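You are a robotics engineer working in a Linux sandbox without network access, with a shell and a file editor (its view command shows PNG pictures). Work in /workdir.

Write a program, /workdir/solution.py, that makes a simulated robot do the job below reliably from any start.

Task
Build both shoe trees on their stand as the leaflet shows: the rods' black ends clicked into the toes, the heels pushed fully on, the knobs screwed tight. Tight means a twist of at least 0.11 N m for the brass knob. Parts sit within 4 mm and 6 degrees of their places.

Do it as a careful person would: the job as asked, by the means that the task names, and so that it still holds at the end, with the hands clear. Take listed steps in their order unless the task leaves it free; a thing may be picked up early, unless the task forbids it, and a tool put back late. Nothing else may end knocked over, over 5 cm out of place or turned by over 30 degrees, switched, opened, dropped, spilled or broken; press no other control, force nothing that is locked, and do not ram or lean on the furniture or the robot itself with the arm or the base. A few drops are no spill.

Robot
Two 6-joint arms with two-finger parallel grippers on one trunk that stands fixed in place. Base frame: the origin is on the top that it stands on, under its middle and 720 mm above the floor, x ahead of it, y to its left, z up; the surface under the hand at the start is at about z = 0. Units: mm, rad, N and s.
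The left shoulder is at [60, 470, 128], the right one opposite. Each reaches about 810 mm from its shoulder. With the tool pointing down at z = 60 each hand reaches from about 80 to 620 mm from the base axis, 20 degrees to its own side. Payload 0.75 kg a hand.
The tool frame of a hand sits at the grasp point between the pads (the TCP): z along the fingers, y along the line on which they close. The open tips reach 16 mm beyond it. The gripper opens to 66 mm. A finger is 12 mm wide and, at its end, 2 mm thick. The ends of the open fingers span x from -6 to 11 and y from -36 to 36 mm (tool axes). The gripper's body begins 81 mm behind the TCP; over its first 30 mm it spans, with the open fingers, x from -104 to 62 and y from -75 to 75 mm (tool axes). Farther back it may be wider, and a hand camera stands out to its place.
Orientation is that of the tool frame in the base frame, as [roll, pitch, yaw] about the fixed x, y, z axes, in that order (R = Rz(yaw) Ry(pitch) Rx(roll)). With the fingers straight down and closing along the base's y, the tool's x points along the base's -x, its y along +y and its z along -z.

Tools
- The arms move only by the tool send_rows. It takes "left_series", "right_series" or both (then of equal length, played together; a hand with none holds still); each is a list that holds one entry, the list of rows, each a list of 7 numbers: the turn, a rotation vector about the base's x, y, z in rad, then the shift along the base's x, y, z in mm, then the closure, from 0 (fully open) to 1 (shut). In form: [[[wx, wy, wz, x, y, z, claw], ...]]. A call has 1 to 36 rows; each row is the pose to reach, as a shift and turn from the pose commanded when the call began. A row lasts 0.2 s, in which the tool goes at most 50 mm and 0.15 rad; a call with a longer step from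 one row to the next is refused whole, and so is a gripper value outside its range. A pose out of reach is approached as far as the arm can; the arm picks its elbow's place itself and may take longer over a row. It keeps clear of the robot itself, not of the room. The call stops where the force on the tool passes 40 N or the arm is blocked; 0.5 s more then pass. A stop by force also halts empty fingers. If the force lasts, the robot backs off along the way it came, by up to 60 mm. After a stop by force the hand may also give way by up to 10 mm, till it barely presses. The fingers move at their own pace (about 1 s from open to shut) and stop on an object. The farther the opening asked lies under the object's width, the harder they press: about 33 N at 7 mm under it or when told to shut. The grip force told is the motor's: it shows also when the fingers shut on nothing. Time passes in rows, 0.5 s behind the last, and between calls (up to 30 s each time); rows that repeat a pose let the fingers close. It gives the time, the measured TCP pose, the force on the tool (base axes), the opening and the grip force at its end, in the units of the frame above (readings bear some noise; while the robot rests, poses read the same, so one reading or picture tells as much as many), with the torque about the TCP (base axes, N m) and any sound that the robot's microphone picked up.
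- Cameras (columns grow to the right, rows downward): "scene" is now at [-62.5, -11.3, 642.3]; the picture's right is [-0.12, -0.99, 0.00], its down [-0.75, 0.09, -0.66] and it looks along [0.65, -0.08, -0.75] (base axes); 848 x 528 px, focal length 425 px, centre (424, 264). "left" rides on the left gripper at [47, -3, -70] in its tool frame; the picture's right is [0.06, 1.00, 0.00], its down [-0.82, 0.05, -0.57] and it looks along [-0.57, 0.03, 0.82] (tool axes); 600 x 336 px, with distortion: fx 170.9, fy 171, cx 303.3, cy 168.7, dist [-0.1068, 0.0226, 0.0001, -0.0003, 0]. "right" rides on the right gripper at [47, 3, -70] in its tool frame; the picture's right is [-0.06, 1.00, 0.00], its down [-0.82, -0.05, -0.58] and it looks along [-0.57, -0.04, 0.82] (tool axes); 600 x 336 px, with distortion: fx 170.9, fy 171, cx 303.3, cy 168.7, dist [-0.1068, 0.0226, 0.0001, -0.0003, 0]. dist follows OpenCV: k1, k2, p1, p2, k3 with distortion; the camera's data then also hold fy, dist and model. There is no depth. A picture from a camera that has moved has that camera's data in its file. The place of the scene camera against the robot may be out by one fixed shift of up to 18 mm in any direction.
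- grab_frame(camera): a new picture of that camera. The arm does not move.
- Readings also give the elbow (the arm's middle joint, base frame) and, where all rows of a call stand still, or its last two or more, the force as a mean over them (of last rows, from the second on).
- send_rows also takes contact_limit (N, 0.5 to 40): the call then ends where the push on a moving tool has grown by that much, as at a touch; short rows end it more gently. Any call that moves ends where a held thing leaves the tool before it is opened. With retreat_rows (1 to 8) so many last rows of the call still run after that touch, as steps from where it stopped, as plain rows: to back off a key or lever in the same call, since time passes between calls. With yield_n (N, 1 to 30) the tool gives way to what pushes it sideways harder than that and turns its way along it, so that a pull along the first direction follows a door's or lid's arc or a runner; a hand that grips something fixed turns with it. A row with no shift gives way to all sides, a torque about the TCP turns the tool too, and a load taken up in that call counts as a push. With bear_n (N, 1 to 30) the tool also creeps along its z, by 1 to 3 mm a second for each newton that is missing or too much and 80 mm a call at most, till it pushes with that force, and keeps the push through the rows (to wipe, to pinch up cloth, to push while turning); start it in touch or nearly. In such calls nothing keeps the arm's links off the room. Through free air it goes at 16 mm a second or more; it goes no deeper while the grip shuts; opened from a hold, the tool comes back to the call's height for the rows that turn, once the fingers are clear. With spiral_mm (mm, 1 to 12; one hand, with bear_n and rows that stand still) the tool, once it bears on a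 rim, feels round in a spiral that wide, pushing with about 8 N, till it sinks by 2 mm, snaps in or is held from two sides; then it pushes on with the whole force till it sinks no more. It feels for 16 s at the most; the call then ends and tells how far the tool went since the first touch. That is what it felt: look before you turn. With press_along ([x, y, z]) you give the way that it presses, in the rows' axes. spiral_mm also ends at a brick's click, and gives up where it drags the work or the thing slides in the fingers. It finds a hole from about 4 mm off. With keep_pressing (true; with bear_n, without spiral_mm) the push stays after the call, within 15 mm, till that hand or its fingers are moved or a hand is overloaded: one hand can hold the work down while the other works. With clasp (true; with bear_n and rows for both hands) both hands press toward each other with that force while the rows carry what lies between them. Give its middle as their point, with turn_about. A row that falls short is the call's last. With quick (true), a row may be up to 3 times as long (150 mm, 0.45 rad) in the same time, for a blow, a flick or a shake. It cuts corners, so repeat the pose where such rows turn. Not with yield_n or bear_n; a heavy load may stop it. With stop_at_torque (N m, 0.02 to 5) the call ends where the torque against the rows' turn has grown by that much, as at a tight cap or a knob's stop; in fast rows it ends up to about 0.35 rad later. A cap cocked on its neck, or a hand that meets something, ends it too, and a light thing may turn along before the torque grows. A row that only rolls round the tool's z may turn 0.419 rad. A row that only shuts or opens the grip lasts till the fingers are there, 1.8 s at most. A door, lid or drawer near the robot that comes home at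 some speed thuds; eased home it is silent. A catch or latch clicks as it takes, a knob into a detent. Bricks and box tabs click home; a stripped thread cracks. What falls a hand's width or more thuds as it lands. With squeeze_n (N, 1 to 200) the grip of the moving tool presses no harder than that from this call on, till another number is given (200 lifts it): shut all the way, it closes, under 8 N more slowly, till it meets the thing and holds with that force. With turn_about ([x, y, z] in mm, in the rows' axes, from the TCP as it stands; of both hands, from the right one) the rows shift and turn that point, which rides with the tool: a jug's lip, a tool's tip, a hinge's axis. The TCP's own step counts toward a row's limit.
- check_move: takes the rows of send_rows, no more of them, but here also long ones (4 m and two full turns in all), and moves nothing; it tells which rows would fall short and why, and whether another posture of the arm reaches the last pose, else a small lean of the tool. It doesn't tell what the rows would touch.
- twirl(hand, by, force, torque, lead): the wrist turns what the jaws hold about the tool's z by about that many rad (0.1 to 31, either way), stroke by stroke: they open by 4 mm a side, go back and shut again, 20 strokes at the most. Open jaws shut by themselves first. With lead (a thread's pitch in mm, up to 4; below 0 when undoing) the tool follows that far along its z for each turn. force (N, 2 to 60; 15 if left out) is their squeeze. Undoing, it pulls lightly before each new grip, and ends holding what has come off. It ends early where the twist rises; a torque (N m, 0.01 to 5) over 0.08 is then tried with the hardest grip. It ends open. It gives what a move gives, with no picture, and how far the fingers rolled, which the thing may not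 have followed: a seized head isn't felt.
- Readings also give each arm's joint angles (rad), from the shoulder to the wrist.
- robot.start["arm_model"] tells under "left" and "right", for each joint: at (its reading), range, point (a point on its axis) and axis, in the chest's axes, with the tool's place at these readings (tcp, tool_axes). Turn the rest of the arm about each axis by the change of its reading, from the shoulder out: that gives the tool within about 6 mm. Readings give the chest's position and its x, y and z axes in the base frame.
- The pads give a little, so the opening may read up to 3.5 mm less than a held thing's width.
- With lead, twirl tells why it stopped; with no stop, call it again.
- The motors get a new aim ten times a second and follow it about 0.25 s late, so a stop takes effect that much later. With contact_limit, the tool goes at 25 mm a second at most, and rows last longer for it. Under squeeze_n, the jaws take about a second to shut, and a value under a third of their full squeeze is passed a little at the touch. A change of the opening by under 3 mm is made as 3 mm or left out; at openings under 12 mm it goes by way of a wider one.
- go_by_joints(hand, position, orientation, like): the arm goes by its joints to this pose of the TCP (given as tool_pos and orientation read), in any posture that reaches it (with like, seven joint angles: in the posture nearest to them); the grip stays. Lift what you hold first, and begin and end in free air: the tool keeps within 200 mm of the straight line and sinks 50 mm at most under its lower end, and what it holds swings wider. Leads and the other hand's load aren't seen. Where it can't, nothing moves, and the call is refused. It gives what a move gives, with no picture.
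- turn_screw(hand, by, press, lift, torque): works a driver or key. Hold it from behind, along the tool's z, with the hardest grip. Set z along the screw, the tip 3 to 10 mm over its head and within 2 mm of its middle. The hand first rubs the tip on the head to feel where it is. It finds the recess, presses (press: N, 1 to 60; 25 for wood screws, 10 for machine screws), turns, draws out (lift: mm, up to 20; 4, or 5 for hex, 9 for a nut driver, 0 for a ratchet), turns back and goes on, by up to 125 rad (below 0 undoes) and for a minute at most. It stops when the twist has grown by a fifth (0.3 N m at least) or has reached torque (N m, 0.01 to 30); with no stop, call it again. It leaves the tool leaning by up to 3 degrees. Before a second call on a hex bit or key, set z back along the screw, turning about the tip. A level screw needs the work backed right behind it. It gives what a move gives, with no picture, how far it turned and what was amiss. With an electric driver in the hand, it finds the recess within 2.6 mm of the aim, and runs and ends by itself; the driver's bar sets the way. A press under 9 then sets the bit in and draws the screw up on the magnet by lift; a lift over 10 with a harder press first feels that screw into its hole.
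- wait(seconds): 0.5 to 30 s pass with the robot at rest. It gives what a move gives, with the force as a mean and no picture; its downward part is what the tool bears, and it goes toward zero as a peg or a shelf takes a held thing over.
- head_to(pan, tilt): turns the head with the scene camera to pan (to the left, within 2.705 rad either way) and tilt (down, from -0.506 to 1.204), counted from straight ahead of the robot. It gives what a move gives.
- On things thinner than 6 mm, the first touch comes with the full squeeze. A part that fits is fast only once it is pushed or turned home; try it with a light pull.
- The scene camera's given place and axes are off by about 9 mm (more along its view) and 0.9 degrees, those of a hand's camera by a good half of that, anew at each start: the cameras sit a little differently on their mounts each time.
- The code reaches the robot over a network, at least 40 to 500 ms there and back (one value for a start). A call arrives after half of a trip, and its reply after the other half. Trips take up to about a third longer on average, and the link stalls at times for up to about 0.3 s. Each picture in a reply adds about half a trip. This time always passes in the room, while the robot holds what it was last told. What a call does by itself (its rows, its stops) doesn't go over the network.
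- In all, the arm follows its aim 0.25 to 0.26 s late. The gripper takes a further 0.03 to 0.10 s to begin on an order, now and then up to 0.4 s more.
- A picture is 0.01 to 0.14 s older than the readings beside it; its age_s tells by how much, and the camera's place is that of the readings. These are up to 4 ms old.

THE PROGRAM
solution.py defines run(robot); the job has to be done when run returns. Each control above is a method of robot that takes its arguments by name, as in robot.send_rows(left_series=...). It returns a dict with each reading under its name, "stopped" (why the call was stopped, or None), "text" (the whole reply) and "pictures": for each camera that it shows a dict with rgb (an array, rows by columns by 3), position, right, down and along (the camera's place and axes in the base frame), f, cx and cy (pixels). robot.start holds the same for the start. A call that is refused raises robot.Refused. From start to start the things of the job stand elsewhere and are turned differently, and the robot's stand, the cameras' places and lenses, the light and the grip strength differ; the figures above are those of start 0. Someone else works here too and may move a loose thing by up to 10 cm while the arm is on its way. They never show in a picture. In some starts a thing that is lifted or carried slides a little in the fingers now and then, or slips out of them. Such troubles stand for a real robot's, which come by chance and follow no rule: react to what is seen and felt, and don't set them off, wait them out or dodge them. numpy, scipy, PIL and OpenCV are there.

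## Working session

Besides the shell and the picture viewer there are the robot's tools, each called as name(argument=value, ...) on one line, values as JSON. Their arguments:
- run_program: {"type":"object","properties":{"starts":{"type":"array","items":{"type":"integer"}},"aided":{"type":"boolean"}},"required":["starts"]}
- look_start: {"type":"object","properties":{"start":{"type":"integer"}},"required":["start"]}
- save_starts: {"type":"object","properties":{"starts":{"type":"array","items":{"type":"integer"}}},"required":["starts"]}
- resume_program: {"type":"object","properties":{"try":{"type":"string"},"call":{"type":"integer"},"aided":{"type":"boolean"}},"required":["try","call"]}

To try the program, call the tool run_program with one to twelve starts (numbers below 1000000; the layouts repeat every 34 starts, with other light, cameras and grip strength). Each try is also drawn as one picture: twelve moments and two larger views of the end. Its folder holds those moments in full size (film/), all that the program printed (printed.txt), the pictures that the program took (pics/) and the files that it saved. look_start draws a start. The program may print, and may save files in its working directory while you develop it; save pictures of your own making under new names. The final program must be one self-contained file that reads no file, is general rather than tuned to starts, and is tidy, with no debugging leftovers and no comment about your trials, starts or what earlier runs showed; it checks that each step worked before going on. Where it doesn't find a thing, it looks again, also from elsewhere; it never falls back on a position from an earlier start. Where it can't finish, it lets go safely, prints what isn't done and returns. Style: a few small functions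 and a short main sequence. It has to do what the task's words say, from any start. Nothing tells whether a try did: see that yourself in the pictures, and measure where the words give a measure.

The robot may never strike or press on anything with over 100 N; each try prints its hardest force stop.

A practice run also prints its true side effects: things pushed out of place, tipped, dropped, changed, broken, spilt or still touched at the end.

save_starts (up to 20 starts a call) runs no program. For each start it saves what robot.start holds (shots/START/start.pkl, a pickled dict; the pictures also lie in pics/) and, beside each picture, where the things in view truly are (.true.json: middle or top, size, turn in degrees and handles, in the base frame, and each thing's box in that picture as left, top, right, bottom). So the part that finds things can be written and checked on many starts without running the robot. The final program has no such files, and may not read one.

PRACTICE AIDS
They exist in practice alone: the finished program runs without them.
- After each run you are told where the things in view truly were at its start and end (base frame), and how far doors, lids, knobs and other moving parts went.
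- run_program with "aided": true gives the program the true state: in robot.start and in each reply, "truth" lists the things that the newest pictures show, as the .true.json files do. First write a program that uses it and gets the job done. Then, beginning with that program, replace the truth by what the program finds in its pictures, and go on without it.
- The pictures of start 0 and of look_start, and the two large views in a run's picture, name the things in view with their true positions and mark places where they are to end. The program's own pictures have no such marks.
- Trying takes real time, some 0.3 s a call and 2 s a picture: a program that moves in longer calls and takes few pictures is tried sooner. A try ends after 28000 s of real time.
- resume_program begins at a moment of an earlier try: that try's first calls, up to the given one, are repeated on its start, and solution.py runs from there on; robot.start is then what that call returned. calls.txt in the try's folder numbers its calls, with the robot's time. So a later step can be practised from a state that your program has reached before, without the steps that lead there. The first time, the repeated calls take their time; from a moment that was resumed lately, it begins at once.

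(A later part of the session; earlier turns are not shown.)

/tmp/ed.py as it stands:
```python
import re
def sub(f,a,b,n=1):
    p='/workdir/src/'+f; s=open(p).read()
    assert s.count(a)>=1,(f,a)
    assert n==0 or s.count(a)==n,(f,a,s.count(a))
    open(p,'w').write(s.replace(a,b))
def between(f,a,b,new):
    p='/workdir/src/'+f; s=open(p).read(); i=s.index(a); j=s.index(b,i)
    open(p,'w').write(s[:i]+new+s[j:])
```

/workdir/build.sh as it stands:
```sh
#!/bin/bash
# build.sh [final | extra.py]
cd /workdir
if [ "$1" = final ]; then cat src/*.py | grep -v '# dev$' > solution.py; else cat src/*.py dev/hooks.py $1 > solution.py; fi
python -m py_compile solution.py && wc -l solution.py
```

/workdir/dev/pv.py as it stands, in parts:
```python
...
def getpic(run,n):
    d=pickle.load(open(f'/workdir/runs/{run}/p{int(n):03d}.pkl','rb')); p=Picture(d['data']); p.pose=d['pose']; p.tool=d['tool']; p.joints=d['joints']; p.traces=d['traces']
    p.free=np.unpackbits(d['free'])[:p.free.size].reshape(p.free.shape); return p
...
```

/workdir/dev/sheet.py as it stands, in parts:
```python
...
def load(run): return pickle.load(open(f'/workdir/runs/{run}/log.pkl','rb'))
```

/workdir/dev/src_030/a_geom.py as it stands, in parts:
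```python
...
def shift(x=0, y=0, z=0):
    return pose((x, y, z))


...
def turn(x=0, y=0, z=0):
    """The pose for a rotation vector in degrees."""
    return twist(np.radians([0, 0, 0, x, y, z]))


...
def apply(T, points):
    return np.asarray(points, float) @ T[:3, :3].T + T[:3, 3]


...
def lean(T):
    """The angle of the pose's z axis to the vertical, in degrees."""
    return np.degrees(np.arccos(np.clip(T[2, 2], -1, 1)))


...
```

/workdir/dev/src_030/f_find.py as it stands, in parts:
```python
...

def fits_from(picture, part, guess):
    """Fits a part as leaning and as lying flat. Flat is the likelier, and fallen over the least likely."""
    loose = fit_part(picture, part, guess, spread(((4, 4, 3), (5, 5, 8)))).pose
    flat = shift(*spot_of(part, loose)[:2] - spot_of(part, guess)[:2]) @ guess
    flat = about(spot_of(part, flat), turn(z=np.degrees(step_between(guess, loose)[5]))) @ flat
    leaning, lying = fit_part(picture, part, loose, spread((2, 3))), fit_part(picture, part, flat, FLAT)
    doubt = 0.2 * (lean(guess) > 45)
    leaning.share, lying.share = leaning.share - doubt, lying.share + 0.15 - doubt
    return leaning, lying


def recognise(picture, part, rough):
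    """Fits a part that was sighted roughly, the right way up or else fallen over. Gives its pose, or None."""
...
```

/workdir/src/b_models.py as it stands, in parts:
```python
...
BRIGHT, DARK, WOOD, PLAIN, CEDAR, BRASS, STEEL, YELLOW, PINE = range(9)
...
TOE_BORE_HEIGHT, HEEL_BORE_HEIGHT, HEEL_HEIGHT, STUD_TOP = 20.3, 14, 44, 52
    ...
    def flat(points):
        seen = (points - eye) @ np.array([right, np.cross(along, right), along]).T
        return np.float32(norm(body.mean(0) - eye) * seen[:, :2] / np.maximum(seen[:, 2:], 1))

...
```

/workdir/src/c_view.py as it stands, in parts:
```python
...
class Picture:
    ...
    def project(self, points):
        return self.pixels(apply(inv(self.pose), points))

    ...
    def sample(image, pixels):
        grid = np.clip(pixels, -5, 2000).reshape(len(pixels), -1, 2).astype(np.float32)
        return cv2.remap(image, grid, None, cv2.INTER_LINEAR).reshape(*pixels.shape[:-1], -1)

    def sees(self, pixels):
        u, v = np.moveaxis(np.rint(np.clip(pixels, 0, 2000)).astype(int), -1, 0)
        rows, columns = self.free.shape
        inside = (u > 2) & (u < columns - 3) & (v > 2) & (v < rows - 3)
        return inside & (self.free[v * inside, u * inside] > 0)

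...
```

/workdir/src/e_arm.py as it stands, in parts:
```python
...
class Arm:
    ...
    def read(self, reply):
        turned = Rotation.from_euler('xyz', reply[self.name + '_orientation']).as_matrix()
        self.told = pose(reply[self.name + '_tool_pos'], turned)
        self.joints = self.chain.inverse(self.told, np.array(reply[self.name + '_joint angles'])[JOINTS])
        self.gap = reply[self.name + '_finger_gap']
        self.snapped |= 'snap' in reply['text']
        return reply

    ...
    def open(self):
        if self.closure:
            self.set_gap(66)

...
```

```bash
cd /workdir; grep -n "class Heel" -A42 src/b_models.py; grep -n "def sees" -A8 src/c_view.py; grep -n "def sample" -A8 src/c_view.py; python - <<'E'
import pickle
for it in pickle.load(open('/tmp/w/heel_items.pkl','rb')):
    if it[0].startswith('032'): print(it)
E
```

```text
198:class Heel:
199-    """Its frame: the middle of its underside, y to the face with the bores."""
200-    name, cue = 'heel', CEDAR
201-    middle, width, opening = np.array([0, 2, 22]), 52, 66
202-    rests = [np.eye(4), *(turn(x=90) @ turn(z=roll) for roll in range(0, 360, 30))]
203-    grips = [shift(0, 8 * (yaw % 180 > 0), 22) @ hand(yaw, pitch) @ shift(-3, 0, -16 if abs(pitch) < 35 else -8)
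204-             for pitch in sorted(range(-100, 110, 10), key=abs) for yaw in (90, -90, 0, 180)]
205-    plan = [(26, 26), *((26 * np.cos(a), -26 * np.sin(a)) for a in np.linspace(0, np.pi, 25)), (-26, 26)]
206-    body = np.array([(x, y, z) for x, y in plan for z in (0, HEEL_HEIGHT)])
207-    stud = turned(2, (HEEL_HEIGHT + 1, 2.4), (HEEL_HEIGHT + 7.5, 2.4))
208-
209-    @classmethod
210-    def edges(cls, eye):
211-        stud = outline(cls.stud, eye, YELLOW, 2, None if eye[2] > HEEL_HEIGHT else cls.body)
212-        bores = (bore((x, 26, HEEL_BORE_HEIGHT), 5.6, 1, eye) for x in BORES)
213-        return joined(outline(cls.body, eye, CEDAR, 3, None), stud, *bores)
214-
215-
216-class Knob:
217-    """Its frame: the mouth of its thread, z to the top of its head."""
218-    name, cue = 'knob', BRASS
219-    middle, width, opening = np.array([0, 0, 13]), 23, 46
220-    rests = [np.eye(4), turn(x=180), *(turn(z=yaw) @ turn(x=90) for yaw in range(0, 360, 24))]
221-    grips = [shift(z=14.5) @ hand(yaw, pitch) @ shift(-3, 0, -12.5)
222-             for pitch in sorted(range(-170, 190, 10), key=abs) for yaw in range(0, 360, 30)]
223-    grips += [shift(z=11) @ turn(y=90) @ hand(yaw, pitch) @ shift(-3, 0, -12.5)
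224-              for pitch in range(0, 360, 15) for yaw in (90, -90)]
225-    screwing_grips = [shift(z=4) @ hand(yaw) @ shift(z=-16) for yaw in range(0, 360, 30)]
226-    head = turned(2, (9, 10.5), (10.5, 11.4), (19.3, 11.4), (22, 9.5))
227-    neck = turned(2, (0, 6.6), (9, 6.6))
228-    body = np.vstack([head, neck])
229-
230-    @classmethod
231-    def edges(cls, eye):
232-        return joined(outline(cls.head, eye, YELLOW, 1.5, cls.neck), outline(cls.neck, eye, YELLOW, 1, cls.head),
233-                      bore(np.zeros(3), 2.6, -1, eye, 2))
73:    def sees(self, pixels):
74-        u, v = np.moveaxis(np.rint(np.clip(pixels, 0, 2000)).astype(int), -1, 0)
75-        rows, columns = self.free.shape
76-        inside = (u > 2) & (u < columns - 3) & (v > 2) & (v < rows - 3)
77-        return inside & (self.free[v * inside, u * inside] > 0)
78-
79-    def hide(self, outline, margin=3):
80-        """Leaves what lies within an outline of pixels out of later fits."""
81-        outline = [np.int32(np.clip(outline, -3000, 3000))]
69:    def sample(image, pixels):
70-        grid = np.clip(pixels, -5, 2000).reshape(len(pixels), -1, 2).astype(np.float32)
71-        return cv2.remap(image, grid, None, cv2.INTER_LINEAR).reshape(*pixels.shape[:-1], -1)
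72-
73-    def sees(self, pixels):
74-        u, v = np.moveaxis(np.rint(np.clip(pixels, 0, 2000)).astype(int), -1, 0)
75-        rows, columns = self.free.shape
76-        inside = (u > 2) & (u < columns - 3) & (v > 2) & (v < rows - 3)
77-        return inside & (self.free[v * inside, u * inside] > 0)
('032_start4081', 15, [-169.6, -358.9, 0.0], '<-163.7 -359.6 4.7 | h-15.6 z(-9.9 0.4 +)', ['50 119s    best Fit(0.93 n80 <-163.7 -359.6 4.7 | h-15.6 z(-9.9 0.4 +)> [ 0.2 -0.   0.3  0.1 -0.3 -0. ])'])
('032_start4081', 17, [-74.1, -395.3, 9.0], '<-75.2 -396.9 9.0 | h0.6 z(0.0 0.0 +)', ['71 148s    best Fit(1.02 n73 <-75.2 -396.9 9.0 | h0.6 z(0.0 0.0 +)> [ 0.3 -0.1  0.  -0.   0.  -0.1])'])
('032_start4081', 23, [-186.5, -183.1, 0.0], '<-167.9 -184.8 25.1 | h10.6 z(-79.4 -10.6 -)', ['113 226s    best Fit(0.78 n81 <-167.9 -184.8 25.1 | h10.6 z(-79.4 -10.6 -)> [ 0.2  0.1 -0.8 -3.8 -0.4 -0.1])'])
('032_start4081', 28, [24.5, -355.6, 9.0], '<23.5 -357.0 9.0 | h1.5 z(-0.0 0.0 +)', ['146 313s    best Fit(1.08 n78 <23.5 -357.0 9.0 | h1.5 z(-0.0 0.0 +)> [-0.2  0.3 -0.  -0.  -0.   0.3])'])
('032_start4081', 34, [-50.2, -115.9, 32.6], '<-49.6 -119.0 32.5 | h0.0 z(-0.0 -0.1 +)', ['176 365s    best Fit(1.04 n73 <-49.6 -119.0 32.5 | h0.0 z(-0.0 -0.1 +)> [-0.3 -0.7 -0.1  0.1 -0.  -0.2])'])
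('032_start4081', 40, [25.1, -178.5, 9.0], '<27.3 -158.8 32.9 | h166.9 z(-8.2 -64.9 +)', ['211 446s    best Fit(0.75 n78 <27.3 -158.8 32.9 | h166.9 z(-8.2 -64.9 +)> [-0.2  0.1  0.  -1.5 -1.6 -0.4])'])
('032_start4081', 45, [22.0, -355.2, 9.0], '<21.2 -356.7 9.0 | h1.3 z(-0.0 0.1 +)', ['243 529s    best Fit(1.02 n73 <21.2 -356.7 9.0 | h1.3 z(-0.0 0.1 +)> [ 0.   0.3 -0.  -0.1 -0.   0.5])'])
('032_start4107', 15, [-168.0, -280.7, 0.0], '<-166.7 -284.9 5.3 | h-36.1 z(-10.6 -0.7 +)', ['49 126s    best Fit(0.92 n77 <-166.7 -284.9 5.3 | h-36.1 z(-10.6 -0.7 +)> [ 0.  -0.1  0.2  0.1 -0.   0.1])'])
('032_start4107', 21, [-186.6, -186.0, 0.0], '<-191.1 -185.3 0.1 | h-81.3 z(-0.0 -0.0 +)', ['92 221s    best Fit(0.70 n46 <-191.1 -185.3 0.1 | h-81.3 z(-0.0 -0.0 +)> [-0.1  0.8  0.1  0.  -0.   0.4])'])
('032_start4107', 27, [-47.3, -183.9, 9.0], '<-51.0 -207.1 35.0 | h75.3 z(14.8 75.2 +)', ['126 319s    best Fit(0.91 n107 <-51.0 -207.1 35.0 | h75.3 z(14.8 75.2 +)> [-0.3  0.2 -0.  -0.  -0.1 -0.1])'])
('032_start4107', 29, [-68.6, -403.9, 9.0], '<-69.1 -405.0 9.1 | h6.2 z(-0.0 0.0 +)', ['133 345s    best Fit(1.08 n79 <-69.1 -405.0 9.1 | h6.2 z(-0.0 0.0 +)> [ 0.7  0.3  0.1 -0.  -0.   0.1])'])
('032_start4107', 31, [-47.6, -184.1, 9.0], '<-51.6 -207.5 35.0 | h75.0 z(15.0 75.0 +)', ['140 361s    best Fit(0.90 n106 <-51.6 -207.5 35.0 | h75.0 z(15.0 75.0 +)> [-0.4  0.1 -0.  -0.  -0.1  0. ])'])
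('032_start4107', 33, [-68.9, -404.1, 9.0], '<-69.3 -405.2 9.1 | h6.3 z(-0.0 0.0 +)', ['147 387s    best Fit(1.06 n77 <-69.3 -405.2 9.1 | h6.3 z(-0.0 0.0 +)> [ 1.   0.4  0.  -0.  -0.   0.2])'])
('032_start4107', 35, [-47.2, -184.6, 9.0], '<-51.2 -207.4 34.9 | h75.1 z(14.9 75.1 +)', ['154 402s    best Fit(0.83 n99 <-51.2 -207.4 34.9 | h75.1 z(14.9 75.1 +)> [-0.5 -0.  -0.1  0.  -0.1  0.1])'])
('032_start4107', 37, [-69.0, -404.0, 9.0], '<-69.2 -405.1 9.0 | h6.3 z(-0.0 0.0 +)', ['161 428s    best Fit(1.08 n79 <-69.2 -405.1 9.0 | h6.3 z(-0.0 0.0 +)> [ 0.6  0.3  0.  -0.  -0.   0.3])'])
('032_start4107', 39, [-47.5, -183.6, 9.0], '<-51.5 -206.9 35.0 | h75.2 z(14.8 75.2 +)', ['168 443s    best Fit(0.90 n106 <-51.5 -206.9 35.0 | h75.2 z(14.8 75.2 +)> [-0.4  0.1 -0.  -0.  -0.1  0. ])'])
('032_start4107', 41, [-68.8, -404.1, 9.0], '<-69.4 -404.9 9.0 | h6.4 z(-0.0 0.0 +)', ['175 469s    best Fit(1.09 n80 <-69.4 -404.9 9.0 | h6.4 z(-0.0 0.0 +)> [ 0.7  0.4  0.  -0.  -0.   0.2])'])
('032_start4107', 43, [-47.7, -183.5, 9.0], '<-51.6 -206.8 34.9 | h75.3 z(14.7 75.3 +)', ['182 485s    best Fit(0.89 n105 <-51.6 -206.8 34.9 | h75.3 z(14.7 75.3 +)> [-0.5  0.  -0.1  0.  -0.1  0.1])'])
('032_start4107', 45, [-68.6, -403.9, 9.0], '<-69.1 -405.0 9.1 | h6.4 z(-0.0 0.0 +)', ['189 511s    best Fit(1.07 n78 <-69.1 -405.0 9.1 | h6.4 z(-0.0 0.0 +)> [ 0.7  0.1  0.1 -0.  -0.  -0.1])'])
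```

```bash
cd /workdir; cat src/h_steps.py
```

```text
# ---------------------------------------------------------------- the steps

HEEL_PLACE = TOE_BACK - TOE_TO_HEEL
KNOB_GRIP_HEIGHT = STAND_TOP + HEEL_HEIGHT + 22
STROKE = 320  # degrees
SNUG, TIGHT = 0.1, 0.22  # N m; the felt twist holds some 0.03 of the wrist's own friction


def seat_toe(bench, x):
    """Slides a toe into its recess, nose first."""
    place = shift(x, TOE_BACK, RECESS_FLOOR)
    bench.locate(bench.left)
    arm, T = bench.find([bench.left], Toe, (x, 110, 0))
    hold = bench.take(arm, Toe, T, bench.choose(arm, Toe, T, Toe.grips, [place])[0])
    nose_down = place @ about((0, 110, 0), turn(x=-7))
    hold.carry(shift(0, -9, 36) @ nose_down, 64)
    hold.follow()
    for z in 18, 10:
        arm.move(hold.tool(shift(0, -9, z) @ nose_down), 8)
    hold.follow()
    way = shift(0, -9, 2) @ nose_down, shift(0, 2, 2) @ nose_down, shift(0, 2, 0.5) @ place
    arm.glide(map(hold.tool, way))
    arm.push(np.array([0, 0, -3]))
    note('toe at', hold.where)  # dev
    hold.feel()
    if hold.where[2, 3] > RECESS_FLOOR + 3.5:
        raise Failed('the toe did not sink into its recess')
    hold.release()
    bench.view(arm, spot_of(Toe, place), 170, -90)
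    fit = fit_part(bench.masked(arm.look()), SeatedToe, place, spread((2, 2)))
    note('TOE', fit)  # dev
    truth('toe', fit.pose)  # dev
    if fit.share < 0.55 or norm(step_between(place, fit.pose)[:3]) > 4 or lean(fit.pose) > 5:
        raise Failed('the toe does not lie in its recess')
    bench.placed[Toe, x] = place


def see_bore(bench, x, side):
    """Looks at a seated toe. Gives the pose of a bore, rolled toward the hand, and whether a rod is in it."""
    arm = bench.right
    arm.open()
    arm.travel(arm.viewing((x, TOE_BACK, 47), 130, hand(90, 15), 0.05), 100)
    picture = arm.look()
    for (part, *_), T in bench.placed.items():
        if part is Rod:
            picture.cover(part, T, 1)
    cov = spread(((2, 2, 0.2), (0.2, 0.2, 1)))
    fits = [fit_part(picture, SeatedToe, shift(x, TOE_BACK + y, RECESS_FLOOR), cov) for y in (-3, 1)]
    toe = max(fits, key=lambda fit: fit.count)
    if toe.share < 0.5:
        raise Failed('the toe is not seen in its recess')
    place = toe.pose @ shift(side, 0, TOE_BORE_HEIGHT) @ turn(y=-25)
    cov = spread(((0.7, 0.1, 0.5), (2, 0.1, 2)))
    fits = [fit_pose(picture, Rod.steel_edges, about(place[:3, 3], turn(x=droop)) @ place, cov) for droop in (0, 4)]
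    note('ROD', *fits)  # dev
    return place, max(fit.share for fit in fits) > 0.45


def peck(hold, place, aside):
    """Aims a rod's tip at the bore by sight and feels whether it goes in."""
    arm = hold.arm
    for y in -58, -48:
        arm.move(hold.tool(shift(y=y) @ place), 8)
    picture = arm.look()
    hold.follow_tip(picture, (0, -3, 3, -6, 6))
    mouth = fit_pose(picture, lambda eye: bore(np.zeros(3), 3.6, -1, eye), place, spread(((2, 0.1, 2), 0.01)))
    note('mouth', mouth)  # dev
    truth('rod', hold.where, picture)  # dev
    place = shift(*aside) @ (mouth.pose if mouth.share > 0.7 else place)
    for y in -36, -26:
        arm.move(hold.tool(shift(y=y) @ place), 8)
    note('tip at', apply(inv(place) @ hold.where, (0, 20, 0)))  # dev
    for y, least in (-15, -17.5), (-9, -12.5), (0, -4.5):
        arm.glide([hold.tool(shift(y=y) @ place)], 4)
        note('TIP', np.array(aside), apply(inv(place) @ hold.where, (0, 20, 0)), _ST['last']['right_force'])  # dev
        if (inv(place) @ hold.where)[1, 3] < least:
            arm.glide([hold.tool(shift(y=-36) @ place)], 8)
            return False
    return True


def insert_rod(bench, place):
    """Puts a rod's black end into a bore, trying round the aim that worked last."""
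    arm, T = bench.find([bench.right], Rod, (place[0, 3], -200, 0))
    hold = bench.take(arm, Rod, T, bench.choose(arm, Rod, T, Rod.grips, [T])[0])
    arm.snapped = False
    around = 1.5 * np.array([(0, 0, 0), (1, 0, 0), (-1, 0, 0), (0, 0, 1), (0, 0, -1),
                             (0, 0, 0), (1, 0, 1), (-1, 0, -1), (1, 0, -1), (-1, 0, 1)])
    for asides in np.split(bench.knack + around, 2):
        hold.carry(shift(0, -62, 18) @ place, 55)
        hold.follow_tip(arm.look(), range(-15, 16, 3))
        for aside in asides:
            if peck(hold, place, aside):
                bench.knack = 0.7 * aside + 0.3 * bench.knack
                arm.push(place[:3, 1] * 7)
                return hold.release()
    raise Failed('the rod did not go into the toe')


def click_home(arm, place):
    """Pushes ever harder with the shut fingers on the drooping end of a rod that is in its bore, till it clicks."""
    touch = shift(2.5, 0, -10.5) @ place @ shift(y=-96) @ hand(90, 19) @ shift(3, 0, -16)
    arm.move(arm.over(arm.pose, 100))
    arm.set_gap(0)
    arm.travel(shift(0, -24, 20) @ touch, 100)
    for y in -20, -9:
        arm.move(shift(y=y) @ touch, 8)
    arm.glide([shift(y=2) @ touch], 4)
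    for force in 8, 12, 15, 18, 21, 24, 26:
        aside, ahead, up = step_between(touch, arm.pose)[:3]
        slid_off = ahead > 9
        if not (arm.snapped or slid_off):
            note('before', force, step_between(touch, arm.pose)[:3], _ST['last']['right_force'])  # dev
            arm.push(place[:3, 1] * force, start=shift(-aside / 2, 0, -up / 2) @ arm.pose)
    arm.relax()
    arm.glide([shift(y=-12) @ touch])
    if not arm.snapped:
        raise Failed('the rod did not click into the toe')


def fit_rod(bench, x, side):
    bench.press(x)
    place, filled = see_bore(bench, x, side)
    if not filled:
        insert_rod(bench, place)
        place, filled = see_bore(bench, x, side)
    if not filled:
        raise Failed('the rod did not stay in the toe')
    if not bench.right.snapped:
        click_home(bench.right, place)
    bench.placed[Rod, x, side] = place


def see_heel(bench, T):
    """Looks at a tree from behind for its heel, which is near a pose. Gives the picture and the heel's pose."""
    arm = bench.right
    arm.open()
    arm.travel(arm.viewing(apply(T, (0, 50, 15)), 180, hand(90, 0), 0.2))
    picture = arm.look()
    cov = spread(((3, 3, 0.2), (0.2, 0.2, 4)))
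    fit = max((fit_part(picture, Heel, shift(y=y) @ T, cov) for y in (0, 5, -5)), key=lambda fit: fit.count)
    if fit.share < 0.45:
        raise Failed('the heel is not seen on the stand')
    return picture, fit.pose


def fit_rodded_toe(picture, x, heel):
    """Fits a toe with its rods, in a picture that also shows a heel."""
    free = picture.free.copy()
    picture.cover(Heel, heel)
    fit = fit_part(picture, RoddedToe, shift(x, TOE_BACK - 1, RECESS_FLOOR), spread(((1.5, 1.5, 0.2), (0.2, 0.2, 1))))
    picture.free = free
    return fit


def slide_on(hold, place):
    """Slides a heel along the stand onto the rods until it goes no farther. Tells whether it did."""
    for dx in 0, -1, 1, -2, 2, -0.5, 0.5, -3, 3, -1.5, 1.5:
        hold.arm.glide([hold.tool(place @ shift(dx, y)) for y in (-37, -30, -24, -17)], 4)
        note('HEEL', dx, inv(place) @ hold.where, _ST['last']['right_force'])  # dev
        if (inv(place) @ hold.where)[1, 3] > -20.5:
            hold.arm.glide([hold.tool(place @ shift(y=y)) for y in (-8, 2)], 4)
            for force in 6, 10, 14, 18:
                before = hold.where
                hold.arm.push(place[:3, 1] * force)
                note('HEEL push', force, inv(place) @ hold.where, _ST['last']['right_force'])  # dev
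                if force > 6 and (inv(place) @ hold.where)[1, 3] > -4 and hold.where[1, 3] - before[1, 3] < 0.7:
                    return True
    hold.arm.glide([hold.tool(place @ shift(y=-39))], 4)
    return False


def take_heel(bench, T):
    """Takes a heel that stands on the stand by its sides, low down."""
    bench.loose = []
    hold = bench.take(bench.right, Heel, T, shift(0, 10, 12) @ hand(90, 25) @ shift(-3, 0, -16))
    hold.origin = None
    return hold


def plan_heel(bench, T, behind):
    """The grip and the place for a heel's next move: onto the stand, or else upright onto the board, or swung round."""
    spots = bench.vacant(Heel, T, [(20, -355, 0), (-55, -355, 0), (90, -355, 0), (60, -470, 0)], 80)
    on_board = [resting(Heel, turn(z=yaw), spot) for spot in spots for yaw in (0, 45, -45, 90, -90, 135, -135, 180)]
    swung = [about(spot_of(Heel, T), turn(z=yaw)) @ T for yaw in (90, -90, 50, -50)]
    for places in ([behind], on_board) if lean(T) < 45 else (on_board, [behind], swung):
        with suppress(Failed):
            return bench.choose(bench.right, Heel, T, Heel.grips, places)
    raise Failed('there is no room to take the heel')


def fetch_heel(bench, x):
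    """Stands a heel behind a tree's rods and gives its pose."""
    behind, expected = shift(x, -118, STAND_TOP), []
    for _ in range(4):
        arm, T = bench.find([bench.right], Heel, spot_of(Heel, behind), *expected)
        if outside(T[:3, 3], [(x - 8, -128, 28), (x + 8, -75, 37)]) < 0 and norm(step_between(T, behind)[3:]) < 0.2:
            return T
        grip, place = plan_heel(bench, T, behind)
        bench.take(arm, Heel, T, grip).put_down(place, 72)
        if place is behind:
            return behind
        expected = [place]
    raise Failed('the heel could not be stood up')


def mount_heel(bench, x):
    bench.clear()
    bench.locate(bench.right)
    T = fetch_heel(bench, x)
    bench.press(x)
    picture, T = see_heel(bench, T)
    place = fit_rodded_toe(picture, x, T).pose @ shift(0, -TOE_TO_HEEL, STAND_TOP - RECESS_FLOOR + 0.3)
    hold = take_heel(bench, T)
    if not slide_on(hold, place):
        raise Failed('the heel did not go onto the rods')
    hold.release()
    picture, T = see_heel(bench, place)
    truth('heel', T, picture)  # dev
    if (inv(place) @ T)[1, 3] < -4:
        raise Failed('the heel is not fully on')
    bench.placed[Heel, x] = T


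def knob_rests(T, tilt, bearing):
    """The ways to put a knob down. On its side it should lie across the arm, and otherwise than now."""
    if tilt != 90:
        return [turn(z=yaw) @ turn(x=tilt) for yaw in range(0, 360, 30)]
    across = [turn(z=bearing + yaw + half) @ turn(x=90) for yaw in (0, 30, -30, 60, -60) for half in (0, 180)]
    return [rest @ turn(z=spin) for rest in across if rest[:3, 2] @ T[:3, 2] < 0.7 for spin in range(0, 360, 60)]


def plan_knob(bench, arm, T):
    """The grip and the place for a knob's next move: upright to where both arms reach, or else nearer to upright."""
    if lean(T) < 20:
        spots, tilts = apply(inv(bench.stand), [(165, y, 0) for y in (0, 55, -55)]), [0]
    else:
        side = np.sign(arm.chain.shoulder[1])
        spots = np.array([(x, side * y, 0) for x, y in ((-20, 330), (20, 290), (-70, 290))])
        tilts = (0, 90) if lean(T) < 135 else (90, 180)
    spots = bench.vacant(Knob, T, spots, 50)
    for tilt in tilts:
        places = [resting(Knob, rest, spot) for spot in spots for rest in knob_rests(T, tilt, arm.bearing(spot))]
        with suppress(Failed):
            return bench.choose(arm, Knob, T, Knob.grips, places)
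    raise Failed('there is no room to take the knob')


def fetch_knob(bench):
    """Hands a knob over by way of the table, standing it up first if need be. Gives the right hand's hold."""
    expected = []
    for _ in range(6):
        arm, T = bench.find(list(bench.arms), Knob, (-180, 0, 0), *expected)
        truth('knob', T)  # dev
        ready = arm is bench.right and lean(T) < 10
        if ready and any(bench.room(arm, T @ grip, Knob.opening) > 3 for grip in Knob.screwing_grips):
            return bench.take(arm, Knob, T, bench.choose(arm, Knob, T, Knob.screwing_grips, [T])[0])
        grip, place = plan_knob(bench, arm, T)
        bench.take(arm, Knob, T, grip).put_down(place, 95 if lean(T) < 20 else 50)
        expected = [place]
    raise Failed('the knob could not be stood up')


def wound_back(arm, point):
    """The hand upright at a point, with its wrist turned back as far as it goes."""
    return shift(*point) @ hand(arm.bearing(point) + 160)


def see_under(hold, heel, cov):
    """Fits a heel over which the hand holds a knob."""
    picture = hold.arm.look()
    picture.cover(Knob, hold.where)
    return picture, fit_part(picture, Heel, heel, cov)


def see_stud(hold, heel):
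    """Gives a heel's pose as its stud shows it."""
    picture, fit = see_under(hold, heel, spread(((2, 2, 0.2), (0.2, 0.2, 2))))
    if fit.share < 0.45:
        raise Failed('the heel is not seen on the stand')
    stud = fit_pose(picture, lambda eye: outline(Heel.stud, eye, YELLOW, 0.7), fit.pose, spread(((1, 1, 0.1), 0.01)))
    note('stud', stud)  # dev
    truth('heel', stud.pose)  # dev
    return stud.pose if stud.share > 0.6 else fit.pose


def has_caught(hold, heel):
    """Lifts a knob and draws it back a little. Tells whether the heel comes along."""
    arm = hold.arm
    heel, low = see_under(hold, heel, spread(((2, 2, 0.2), (0.2, 0.2, 3))))[1].pose, arm.pose
    arm.glide([shift(0, y, 4.5) @ low for y in (0, -5)], 3)
    picture, stayed = see_under(hold, heel, spread((0.4, 0.5)))
    came = fit_part(picture, Heel, shift(*step_between(low, arm.pose)[:3]) @ heel, spread((0.4, 1)))
    note('PULL', step_between(low, arm.pose)[:3], stayed, came)  # dev
    truth('heel', heel)  # dev
    return came.count > stayed.count


def start_knob(bench, x):
    """Sets a knob on its stud and gives it the first turn."""
    bench.clear()
    bench.locate(bench.right)
    hold = fetch_knob(bench)
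    arm, heel = hold.arm, bench.placed[Heel, x]
    for aside in (0, 0), (0, 0), (2, 0), (-2, 0), (0, 2), (0, -2):
        def above(height):
            return wound_back(arm, apply(heel, (*aside, STUD_TOP + height))) @ shift(*-hold.pose[:3, 3] - (1.4, 0, 0))

        arm.travel(above(28), 130)
        arm.fix_aim()
        arm.move(above(24), 8)
        hold.feel()
        heel = see_stud(hold, heel)
        for height in 14, 6:
            arm.move(above(height), 8)
        arm.glide([above(-4)], 4)
        note('KNOB', aside, inv(heel) @ hold.where, _ST['last']['right_force'], arm.gap)  # dev
        truth('knob', hold.where, arm.look())  # dev
        arm.roll(STROKE)
        note('KNOB rolled', inv(heel) @ hold.where, _ST['last']['right_force'], _ST['last']['right_torque'], arm.gap)  # dev
        hold.feel()
        low = arm.pose
        if has_caught(hold, heel):
            arm.glide([shift(0, 1, 1) @ low, low], 3)
            bench.placed[Knob, x] = heel @ shift(z=HEEL_HEIGHT + 3)
            return hold.release()
    raise Failed('the knob did not catch its thread')


def see_tree(bench, x):
    """Looks at a tree with its heel on. Gives the picture, the toe's fit and the heel's pose."""
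    bench.locate(bench.right)
    picture, heel = see_heel(bench, bench.placed[Heel, x])
    bench.placed[Heel, x] = heel
    return picture, fit_rodded_toe(picture, x, heel), heel


def true_up(bench, x, within=2):
    """Brings a tree in line with its recess and its heel fully on, unless they are within so many mm of that."""
    place = shift(x, HEEL_PLACE, STAND_TOP)
    for within in within, 2, 2.5, 3.3:
        _, toe, heel = see_tree(bench, x)
        aside, short = abs(heel[0, 3] - x), -TOE_TO_HEEL - (inv(toe.pose) @ heel)[1, 3]
        toe_aside = spot_of(Toe, toe.pose)[0] - x
        in_recess = toe.share > 0.5 and abs(toe_aside) < 2.6
        note('TREE', toe, heel, aside, short, toe_aside)  # dev
        truth('heel', heel)  # dev
        if in_recess and max(aside, short, abs(heading(heel)) / 2) < within:
            return
        hold = take_heel(bench, heel)
        swings = [0] if in_recess else [0, 6 * np.sign(toe_aside), 0]
        back = shift(y=heel[1, 3] - HEEL_PLACE) @ place
        hold.arm.glide([hold.tool(back), *(hold.tool(shift(y=3) @ place @ turn(z=swing)) for swing in swings)], 3)
        note('TRUED', hold.where, _ST['last']['right_force'])  # dev
        bench.placed[Heel, x] = place
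        hold.release()
        if not in_recess:
            bench.press(x)
            bench.clear()
    raise Failed('the tree does not stay in its recess with its heel fully on')


def come_down(arm, goal):
    """Brings the open fingers down round a knob."""
    arm.set_gap(Knob.opening)
    arm.travel(shift(z=34) @ goal, 130)
    arm.fix_aim()
    for z in 24, 8:
        arm.move(shift(z=z) @ goal, 8)


def grip_knob(arm, goal):
    arm.move(goal, 8)
    arm.settle(goal, 0.8)
    arm.relax()
    arm.set_gap(0)
    if abs(arm.gap + 1.5 - Knob.width) > 4:
        arm.set_gap(Knob.opening)
        raise Failed('the knob is not on its stud')
    arm.push(np.array([0, 0, -4]), firm=False)


def let_go(arm):
    arm.set_gap(40)
    arm.move(shift(z=35) @ arm.pose)


def run_down(arm, goal):
    """Turns a knob stroke by stroke till it is snug."""
    come_down(arm, shift(z=4) @ goal)
    for strokes in range(12):
        grip_knob(arm, shift(z=max(0, 4 - 0.7 * strokes)) @ goal)
        start = arm.joints[5]  # dev
        stopped = arm.roll(STROKE, 5, stop_at_torque=SNUG)['stopped']
        note('STROKE', strokes * STROKE + np.degrees(arm.joints[5] - start), step_between(goal, arm.pose)[:3], _ST['last']['right_force'], str(_ST['last']['right_torque']), arm.gap)  # dev
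        if stopped:
            return let_go(arm)
        arm.set_gap(40)
        arm.roll(-STROKE)
    raise Failed('the knob does not come down')


def nip_up(arm, goal):
    """Takes a knob with the middle of the pads and turns it on by small steps. Tells whether it is felt to be tight."""
    goal = goal @ shift(x=-2)
    come_down(arm, goal)
    grip_knob(arm, goal)
    twists = [0]
    while len(twists) < 20 and twists[-1] < TIGHT:
        arm.roll(2)
        twists.append(arm.twist_felt())
    note('NIP', str(np.round(twists, 2).tolist()), arm.gap, step_between(goal, arm.pose)[:3])  # dev
    let_go(arm)
    return twists[-1] >= TIGHT or np.mean(twists[-4:]) > TIGHT - 0.05


def tighten_knob(bench, x):
    """Screws a knob tight, while the left hand keeps the toe in its recess."""
    true_up(bench, x, 3)
    bench.press(x)
    goal = wound_back(bench.right, np.array([x, HEEL_PLACE - 2.5, KNOB_GRIP_HEIGHT]))
    for _ in range(8):
        run_down(bench.right, goal)
        if nip_up(bench.right, goal):
            break
    else:
        raise Failed('the knob does not come tight')
    bench.clear()
    true_up(bench, x, 0)
    picture, _, heel = see_tree(bench, x)
    fit = fit_part(picture, Knob, heel @ shift(z=HEEL_HEIGHT + 2), spread(((0.3, 0.3, 2), 0.2)))
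    note('SEAT', fit, (inv(heel) @ fit.pose)[2, 3] - HEEL_HEIGHT)  # dev
    truth('knob', fit.pose)  # dev
    if fit.share < 0.4 or (inv(heel) @ fit.pose)[2, 3] > HEEL_HEIGHT + 3:
        raise Failed('the knob is not down on its heel')


# ---------------------------------------------------------------- the job

def calibrate_arms(bench):
    for arm, side in (bench.left, 1), (bench.right, -1):
        bench.clear()
        if not (calibrate(arm, side) or calibrate(arm, side)):
            raise Failed(f'the {arm.name} arm could not be calibrated')
    bench.clear()


def steps():
    """What is to be done, in the leaflet's order, each with its function and that one's arguments."""
    trees = dict(zip(TREES, ('far', 'near')))
    yield 'getting to know the stand', calibrate_arms
    for x, tree in trees.items():
        yield f'seating the {tree} toe', seat_toe, x
    for x, tree in trees.items():
        for side, which in zip(BORES, ('first', 'second')):
            yield f'clicking the {which} rod into the {tree} toe', fit_rod, x, side
    for x, tree in trees.items():
        yield f'pushing the {tree} heel on', mount_heel, x
    for x, tree in trees.items():
        yield f'starting the {tree} knob', start_knob, x
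        yield f'tightening the {tree} knob', tighten_knob, x
    for x, tree in trees.items():
        yield f'checking the {tree} tree', true_up, x


def persist(bench, step, *args):
    """Does a step; after a mishap it clears the hands and begins the step again."""
    for tries_left in range(9, -1, -1):
        try:
            return step(bench, *args)
        except (*MISHAPS, bench.robot.Refused) as reason:
            note('MISHAP', str(reason))  # dev
            if not tries_left:
                raise
            bench.clear()


def run(robot):
    todo, bench = list(steps()), None
    try:
        bench = Bench(robot)
        while todo:
            persist(bench, *todo[0][1:])
            todo.pop(0)
            checkpoint(bench, str(len(todo)))  # dev
        print('Both shoe trees are built.')
    except (*MISHAPS, robot.Refused) as reason:
        print(f'Gave up: {reason}. Not done:', ', '.join(name for name, *_ in todo))
    if bench is not None:
        bench.clear()
```

```bash
cd /workdir; python - <<'E'
exec(open('/tmp/ed.py').read())
sub('f_find.py','''def fits_from(picture, part, guess):
    """Fits a part as leaning and as lying flat. Flat is the likelier, and fallen over the least likely."""
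''','''def doubt(picture, part, T):
    """What speaks against a pose besides its edges: parts seldom fall over, and a standing heel shows its stud."""
    if lean(T) > 45:
        return 0.2
    stud = picture.project(apply(T, list(product((-1.5, 1.5), (-1.5, 1.5), HEEL_HEIGHT + np.array([3, 6])))))
    bare = picture.sees(stud).all() and picture.sample(picture.maps, stud)[:, YELLOW].max() < 0.55
    return 0.3 if part is Heel and bare else 0


def fits_from(picture, part, guess):
    """Fits a part as leaning and as lying flat, which is the likelier."""
''')
sub('f_find.py','''    doubt = 0.2 * (lean(guess) > 45)
    leaning.share, lying.share = leaning.share - doubt, lying.share + 0.15 - doubt
''','''    leaning.share -= doubt(picture, part, leaning.pose)
    lying.share += 0.15 - doubt(picture, part, lying.pose)
''')
E
cat dev/core.py | head -20
cat > dev/y12.py <<'E'
from pv import *
import re,time
items=pickle.load(open('/tmp/w/heel_items.pkl','rb'))
vals=[]
for run,n,rough,res,best in items:
    m=re.match(r'<(\S+) (\S+) (\S+) \| h(\S+) z\((\S+) (\S+) (.)\)',res)
    if not m: continue
    x,y,z,h,a,b=[float(g) for g in m.groups()[:6]]
    if np.hypot(a,b)>30: continue
    T=shift(x,y,z)@turn(-b,a,0)@turn(z=h); p=getpic(run,n)
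    stud = p.project(apply(T, list(product((-1.5, 1.5), (-1.5, 1.5), HEEL_HEIGHT + np.array([3, 6])))))
    sh=float(re.search(r'Fit\((\S+)',best[0]).group(1)) if best else -1
    vals.append((round(float(p.sample(p.maps,stud)[:,YELLOW].max()),2),p.sees(stud).all(),doubt(p,Heel,T),sh,run,n,rough))
vals.sort()
print(len(vals))
for v in vals[:16]: print(*v)
for v in vals[:16]:
    if v[2]>0:
        p=getpic(v[4],v[5]); t=time.time(); T=recognise(p,Heel,shift(*v[6])); print(v[4],v[5],None if T is None else (np.round(T[:3,3]),round(lean(T))),round(time.time()-t,1))
E
cd dev && timeout 250 python y12.py
```

```text
import glob,sys,pickle
sys.path.insert(0,'/workdir/dev')
from sheet import *
_src={f.split('/')[-1]:open(f).read() for f in sorted(glob.glob('/workdir/src/*.py'))}
for k in sorted(_src): exec(compile(_src[k],k,'exec'))
np.set_printoptions(precision=2,suppress=True,linewidth=170)
def reading(r,n): return pose(r[n+'_tool_pos'],Rotation.from_euler('xyz',r[n+'_orientation']).as_matrix())
def show(rgb,traces,sc=2):
    im=cv2.resize(np.uint8(np.clip(rgb,0,255)),None,fx=sc,fy=sc,interpolation=cv2.INTER_CUBIC)
    for px,found,good in traces:
        for u,g in zip(px,good):
            if np.abs(u).max()<3000: cv2.circle(im,tuple(np.int32((u+.5)*sc*16-8)),10,(0,255,0) if g else (255,0,0),-1,cv2.LINE_AA,4)
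    return im
def oldmask(p,gap):
    h=(gap-66)*.86
    p.hide([(0,168),(130,168),(238-h,136),(252-h,138),(210-h*1.8,275),(170-h*2,336),(0,336)],6); p.hide([(600,170),(470,175),(360+h,138),(348+h,142),(385+h*1.8,285),(420+h*2,336),(600,336)],6)
def replay(run,name,stand=shift(345,-25,0),verbose=False):
    s,L=load(run); ch=Chain(s['arm_model'][name],np.array([0,0,128.]))
    mount=inv(reading(s,name))@Picture(s['pictures'][name]).pose; cal=Calibration(ch,mount,stand); out={}
    for rnd in (0,1):
120
0.0 False 0 1.09 028_start3068 75 [-125.3, -282.7, 9.0]
0.31 False 0 0.67 029_start2041 38 [-219.8, -81.4, 0.0]
0.32 False 0 0.82 029_start2052 55 [-33.0, -181.0, 9.0]
0.33 False 0 0.79 029_start2052 37 [-57.2, -106.9, 32.6]
0.33 False 0 0.86 029_start2045 41 [-211.6, -162.8, 0.0]
0.35 False 0 0.83 029_start2056 43 [-242.2, -96.9, -0.0]
0.35 False 0 0.84 029_start2056 49 [-50.1, -106.2, 32.6]
0.37 False 0 0.68 029_start2056 83 [41.8, -182.1, 9.0]
0.39 False 0 0.7 029_start2056 75 [-2.0, -198.8, 9.0]
0.39 False 0 0.8 029_start2041 44 [-49.4, -103.2, 32.6]
0.39 False 0 0.89 029_start2047 213 [-221.2, -55.7, 0.0]
0.39 True 0.3 0.81 029_start2052 50 [-31.0, -185.0, 9.0]
0.41 False 0 0.69 029_start2047 26 [52.2, -179.7, 9.0]
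0.41 False 0 0.7 032_start4107 21 [-186.6, -186.0, 0.0]
0.41 False 0 0.71 029_start2047 23 [52.0, -179.7, 9.0]
0.41 False 0 0.77 029_start2056 91 [-70.7, -68.6, 32.6]
029_start2052 50 None 13.2
```

```bash
cd /workdir/dev; python - <<'E'
s=open('y12.py').read()
s=s.replace("items=pickle","_g=getpic\ndef getpic(run,n):\n    p=_g(run,n); p.free=np.ones_like(p.free); return p\nitems=pickle",1)
s=s.replace("for v in vals[:16]: print(*v)\nfor v in vals[:16]:\n    if v[2]>0:","for v in vals[:26]: print(*v)\nfor v in vals[:26]:\n    if v[2]>0 and v[4].startswith('032'):")
open('y12.py','w').write(s)
E
timeout 250 python y12.py
```

```text
120
0.0 False 0 1.09 028_start3068 75 [-125.3, -282.7, 9.0]
0.31 True 0.3 0.67 029_start2041 38 [-219.8, -81.4, 0.0]
0.32 True 0.3 0.82 029_start2052 55 [-33.0, -181.0, 9.0]
0.33 True 0.3 0.79 029_start2052 37 [-57.2, -106.9, 32.6]
0.33 True 0.3 0.86 029_start2045 41 [-211.6, -162.8, 0.0]
0.35 True 0.3 0.83 029_start2056 43 [-242.2, -96.9, -0.0]
0.35 True 0.3 0.84 029_start2056 49 [-50.1, -106.2, 32.6]
0.37 True 0.3 0.68 029_start2056 83 [41.8, -182.1, 9.0]
0.39 True 0.3 0.7 029_start2056 75 [-2.0, -198.8, 9.0]
0.39 True 0.3 0.8 029_start2041 44 [-49.4, -103.2, 32.6]
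0.39 True 0.3 0.81 029_start2052 50 [-31.0, -185.0, 9.0]
0.39 True 0.3 0.89 029_start2047 213 [-221.2, -55.7, 0.0]
0.41 True 0.3 0.69 029_start2047 26 [52.2, -179.7, 9.0]
0.41 True 0.3 0.7 032_start4107 21 [-186.6, -186.0, 0.0]
0.41 True 0.3 0.71 029_start2047 23 [52.0, -179.7, 9.0]
0.41 True 0.3 0.77 029_start2056 91 [-70.7, -68.6, 32.6]
0.41 True 0.3 0.78 029_start2045 47 [-48.6, -103.3, 32.6]
0.41 True 0.3 0.79 029_start2047 49 [-49.7, -104.8, 32.6]
0.42 True 0.3 0.67 029_start2047 196 [-9.2, -182.3, 9.0]
0.42 True 0.3 0.78 029_start2043 107 [-224.6, -61.3, -0.0]
0.42 True 0.3 0.78 029_start2045 63 [-61.0, -121.6, 32.6]
0.42 True 0.3 0.79 029_start2056 88 [-70.8, -68.8, 32.6]
0.42 True 0.3 0.87 029_start2047 43 [-207.8, -143.8, 0.0]
0.48 True 0.3 0.69 029_start2043 107 [-170.1, -110.1, 0.0]
0.48 True 0.3 0.71 029_start2047 164 [-37.8, -181.3, 9.0]
0.7 True 0 0.88 026_start1041 77 [-162.7, -272.0, 0.0]
032_start4107 21 None 11.9
```

```bash
cd /workdir; ./build.sh final; grep -nE "note\(|truth|checkpoint|# dev|_ST" solution.py; awk 'length>120' solution.py | wc -l; python -m pyflakes solution.py 2>&1 | head; python -c "import solution"; wc -l solution.py; cp solution.py dev/final_033.py; rm -rf dev/src_033; cp -r src dev/src_033; head -30 solution.py
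```

```text
1804 solution.py
909:    for k in np.flatnonzero(stats[:, cv2.CC_STAT_AREA] > 20)[1:]:
913:        size = stats[k, cv2.CC_STAT_AREA] / max(cv2.contourArea(shape), 1)
0
python3.13: No module named pyflakes
1804 solution.py
"""Builds two shoe trees on their stand: toes, rods, heels, knobs.

Poses are 4 x 4 matrices in the stand's frame (mm): the origin lies on the table
under the stand's middle, y points to the toes' tips and z up. Each arm is
calibrated to that frame by fitting the stand's edges in its camera's pictures.
"""
from contextlib import suppress
from itertools import product

import cv2
import numpy as np
from numpy.linalg import inv, norm
from scipy.spatial.transform import Rotation

cv2.setNumThreads(1)


class Failed(Exception):
    """A step could not be done."""


MISHAPS = Failed, np.linalg.LinAlgError, cv2.error


# ---------------------------------------------------------------- poses

def pose(position=(0, 0, 0), rotation=np.eye(3)):
    T = np.eye(4)
    T[:3, :3], T[:3, 3] = rotation, position
    return T
```

run_program(starts=[5101,5119])

```text
start 5101: the program ran to its end; ended at 2677 s after 1159 calls; force stops 0; side effects: none; picture: runs/033_start5101/film.png
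truly, at the start (base frame, mm): cedar toe piece middle [288.0, 232.0, 35.0], turned -5.0 degrees; cedar heel piece middle [177.0, -384.0, 31.0], turned -105.0 degrees; cedar toe piece middle [402.0, 232.0, 35.0], turned 5.0 degrees; cedar heel piece middle [268.0, -422.0, 35.0], turned -90.0 degrees; steel rod middle [271.0, -267.0, 23.0], turned 0.0 degrees; steel rod middle [321.0, -267.0, 23.0], turned 0.0 degrees; brass knob middle [260.0, 334.0, 20.0], turned -172.0 degrees; steel rod middle [371.0, -267.0, 23.0], turned 0.0 degrees; steel rod middle [421.0, -267.0, 23.0], turned 0.0 degrees; brass knob middle [440.0, 338.0, 20.0], turned -80.0 degrees; leaflet middle [619.0, -410.0, 133.0], turned -90.0 degrees; shoe tree stand middle [345.0, -25.0, 29.0], turned -90.0 degrees; grey work board middle [345.0, -25.0, 12.0], turned -90.0 degrees; leaflet middle [609.0, 354.0, 133.0], turned -88.0 degrees; yellow football shirt middle [627.0, -15.0, 35.0], its own corners (two of the hem, then the upper outer ends) [[546.0, -10.0, 2.0], [622.0, 8.0, 1.0], [643.0, -113.0, 1.0], [566.0, 58.0, 3.0]], the middle of its top edge [719.0, -68.0, 2.0], 17% lying open
truly, at the end (base frame, mm): cedar toe piece middle [289.0, 45.0, 52.0], turned 1.0 degrees; cedar heel piece middle [292.0, -110.0, 58.0], turned -89.0 degrees; cedar toe piece middle [389.0, 45.0, 52.0], turned 1.0 degrees; cedar heel piece middle [391.0, -110.0, 58.0], turned -90.0 degrees; steel rod middle [276.0, -50.0, 46.0], turned 1.0 degrees; steel rod middle [306.0, -49.0, 46.0], turned 1.0 degrees; brass knob middle [391.0, -110.0, 87.0], turned 35.0 degrees; steel rod middle [375.0, -50.0, 46.0], turned 1.0 degrees; steel rod middle [405.0, -49.0, 46.0], turned 1.0 degrees; brass knob middle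 [292.0, -110.0, 87.0], turned 145.0 degrees; shoe tree stand middle [340.0, -28.0, 29.0], turned -90.0 degrees; grey work board middle [341.0, -27.0, 12.0], turned -90.0 degrees; leaflet middle [609.0, 354.0, 133.0], turned -88.0 degrees; leaflet middle [619.0, -410.0, 133.0], turned -90.0 degrees
Both shoe trees are built.

start 5119: the program ran to its end; ended at 2473 s after 1178 calls; force stops 0; side effects: none; picture: runs/033_start5119/film.png
truly, at the start (base frame, mm): cedar toe piece middle [288.0, 282.0, 35.0], turned -5.0 degrees; cedar heel piece middle [341.0, -442.0, 26.0], turned -153.0 degrees; cedar toe piece middle [402.0, 282.0, 35.0], turned 5.0 degrees; cedar heel piece middle [405.0, -346.0, 35.0], turned -90.0 degrees; steel rod middle [271.0, -217.0, 23.0], turned 0.0 degrees; steel rod middle [321.0, -217.0, 23.0], turned 0.0 degrees; brass knob middle [357.0, 397.0, 20.0], turned 162.0 degrees; steel rod middle [371.0, -217.0, 23.0], turned 0.0 degrees; steel rod middle [421.0, -217.0, 23.0], turned 0.0 degrees; brass knob middle [469.0, 380.0, 20.0], turned 127.0 degrees; shoe tree stand middle [345.0, 25.0, 29.0], turned -90.0 degrees; grey work board middle [345.0, 25.0, 12.0], turned -90.0 degrees; leaflet middle [608.0, 396.0, 133.0], turned -90.0 degrees; yellow football shirt middle [627.0, 35.0, 35.0], its own corners (two of the hem, then the upper outer ends) [[546.0, 39.0, 2.0], [622.0, 58.0, 1.0], [643.0, -63.0, 1.0], [566.0, 108.0, 3.0]], the middle of its top edge [719.0, -18.0, 2.0], 17% lying open; leaflet middle [619.0, -360.0, 133.0], turned -90.0 degrees
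truly, at the end (base frame, mm): cedar toe piece middle [290.0, 94.0, 52.0], turned 0.0 degrees; cedar heel piece middle [290.0, -61.0, 58.0], turned -90.0 degrees; cedar toe piece middle [390.0, 94.0, 52.0], turned 1.0 degrees; cedar heel piece middle [393.0, -62.0, 58.0], turned -91.0 degrees; steel rod middle [276.0, -1.0, 46.0], turned 0.0 degrees; steel rod middle [306.0, -1.0, 46.0], turned 0.0 degrees; brass knob middle [393.0, -62.0, 87.0], turned 21.0 degrees; steel rod middle [377.0, -1.0, 46.0], turned 1.0 degrees; steel rod middle [407.0, -1.0, 46.0], turned 1.0 degrees; brass knob middle [290.0, -61.0, 87.0], turned 0.0 degrees; shoe tree stand middle [340.0, 20.0, 29.0], turned -90.0 degrees; grey work board middle [341.0, 21.0, 12.0], turned -90.0 degrees; leaflet middle [619.0, -360.0, 133.0], turned -90.0 degrees; leaflet middle [608.0, 396.0, 133.0], turned -90.0 degrees
Both shoe trees are built.
```

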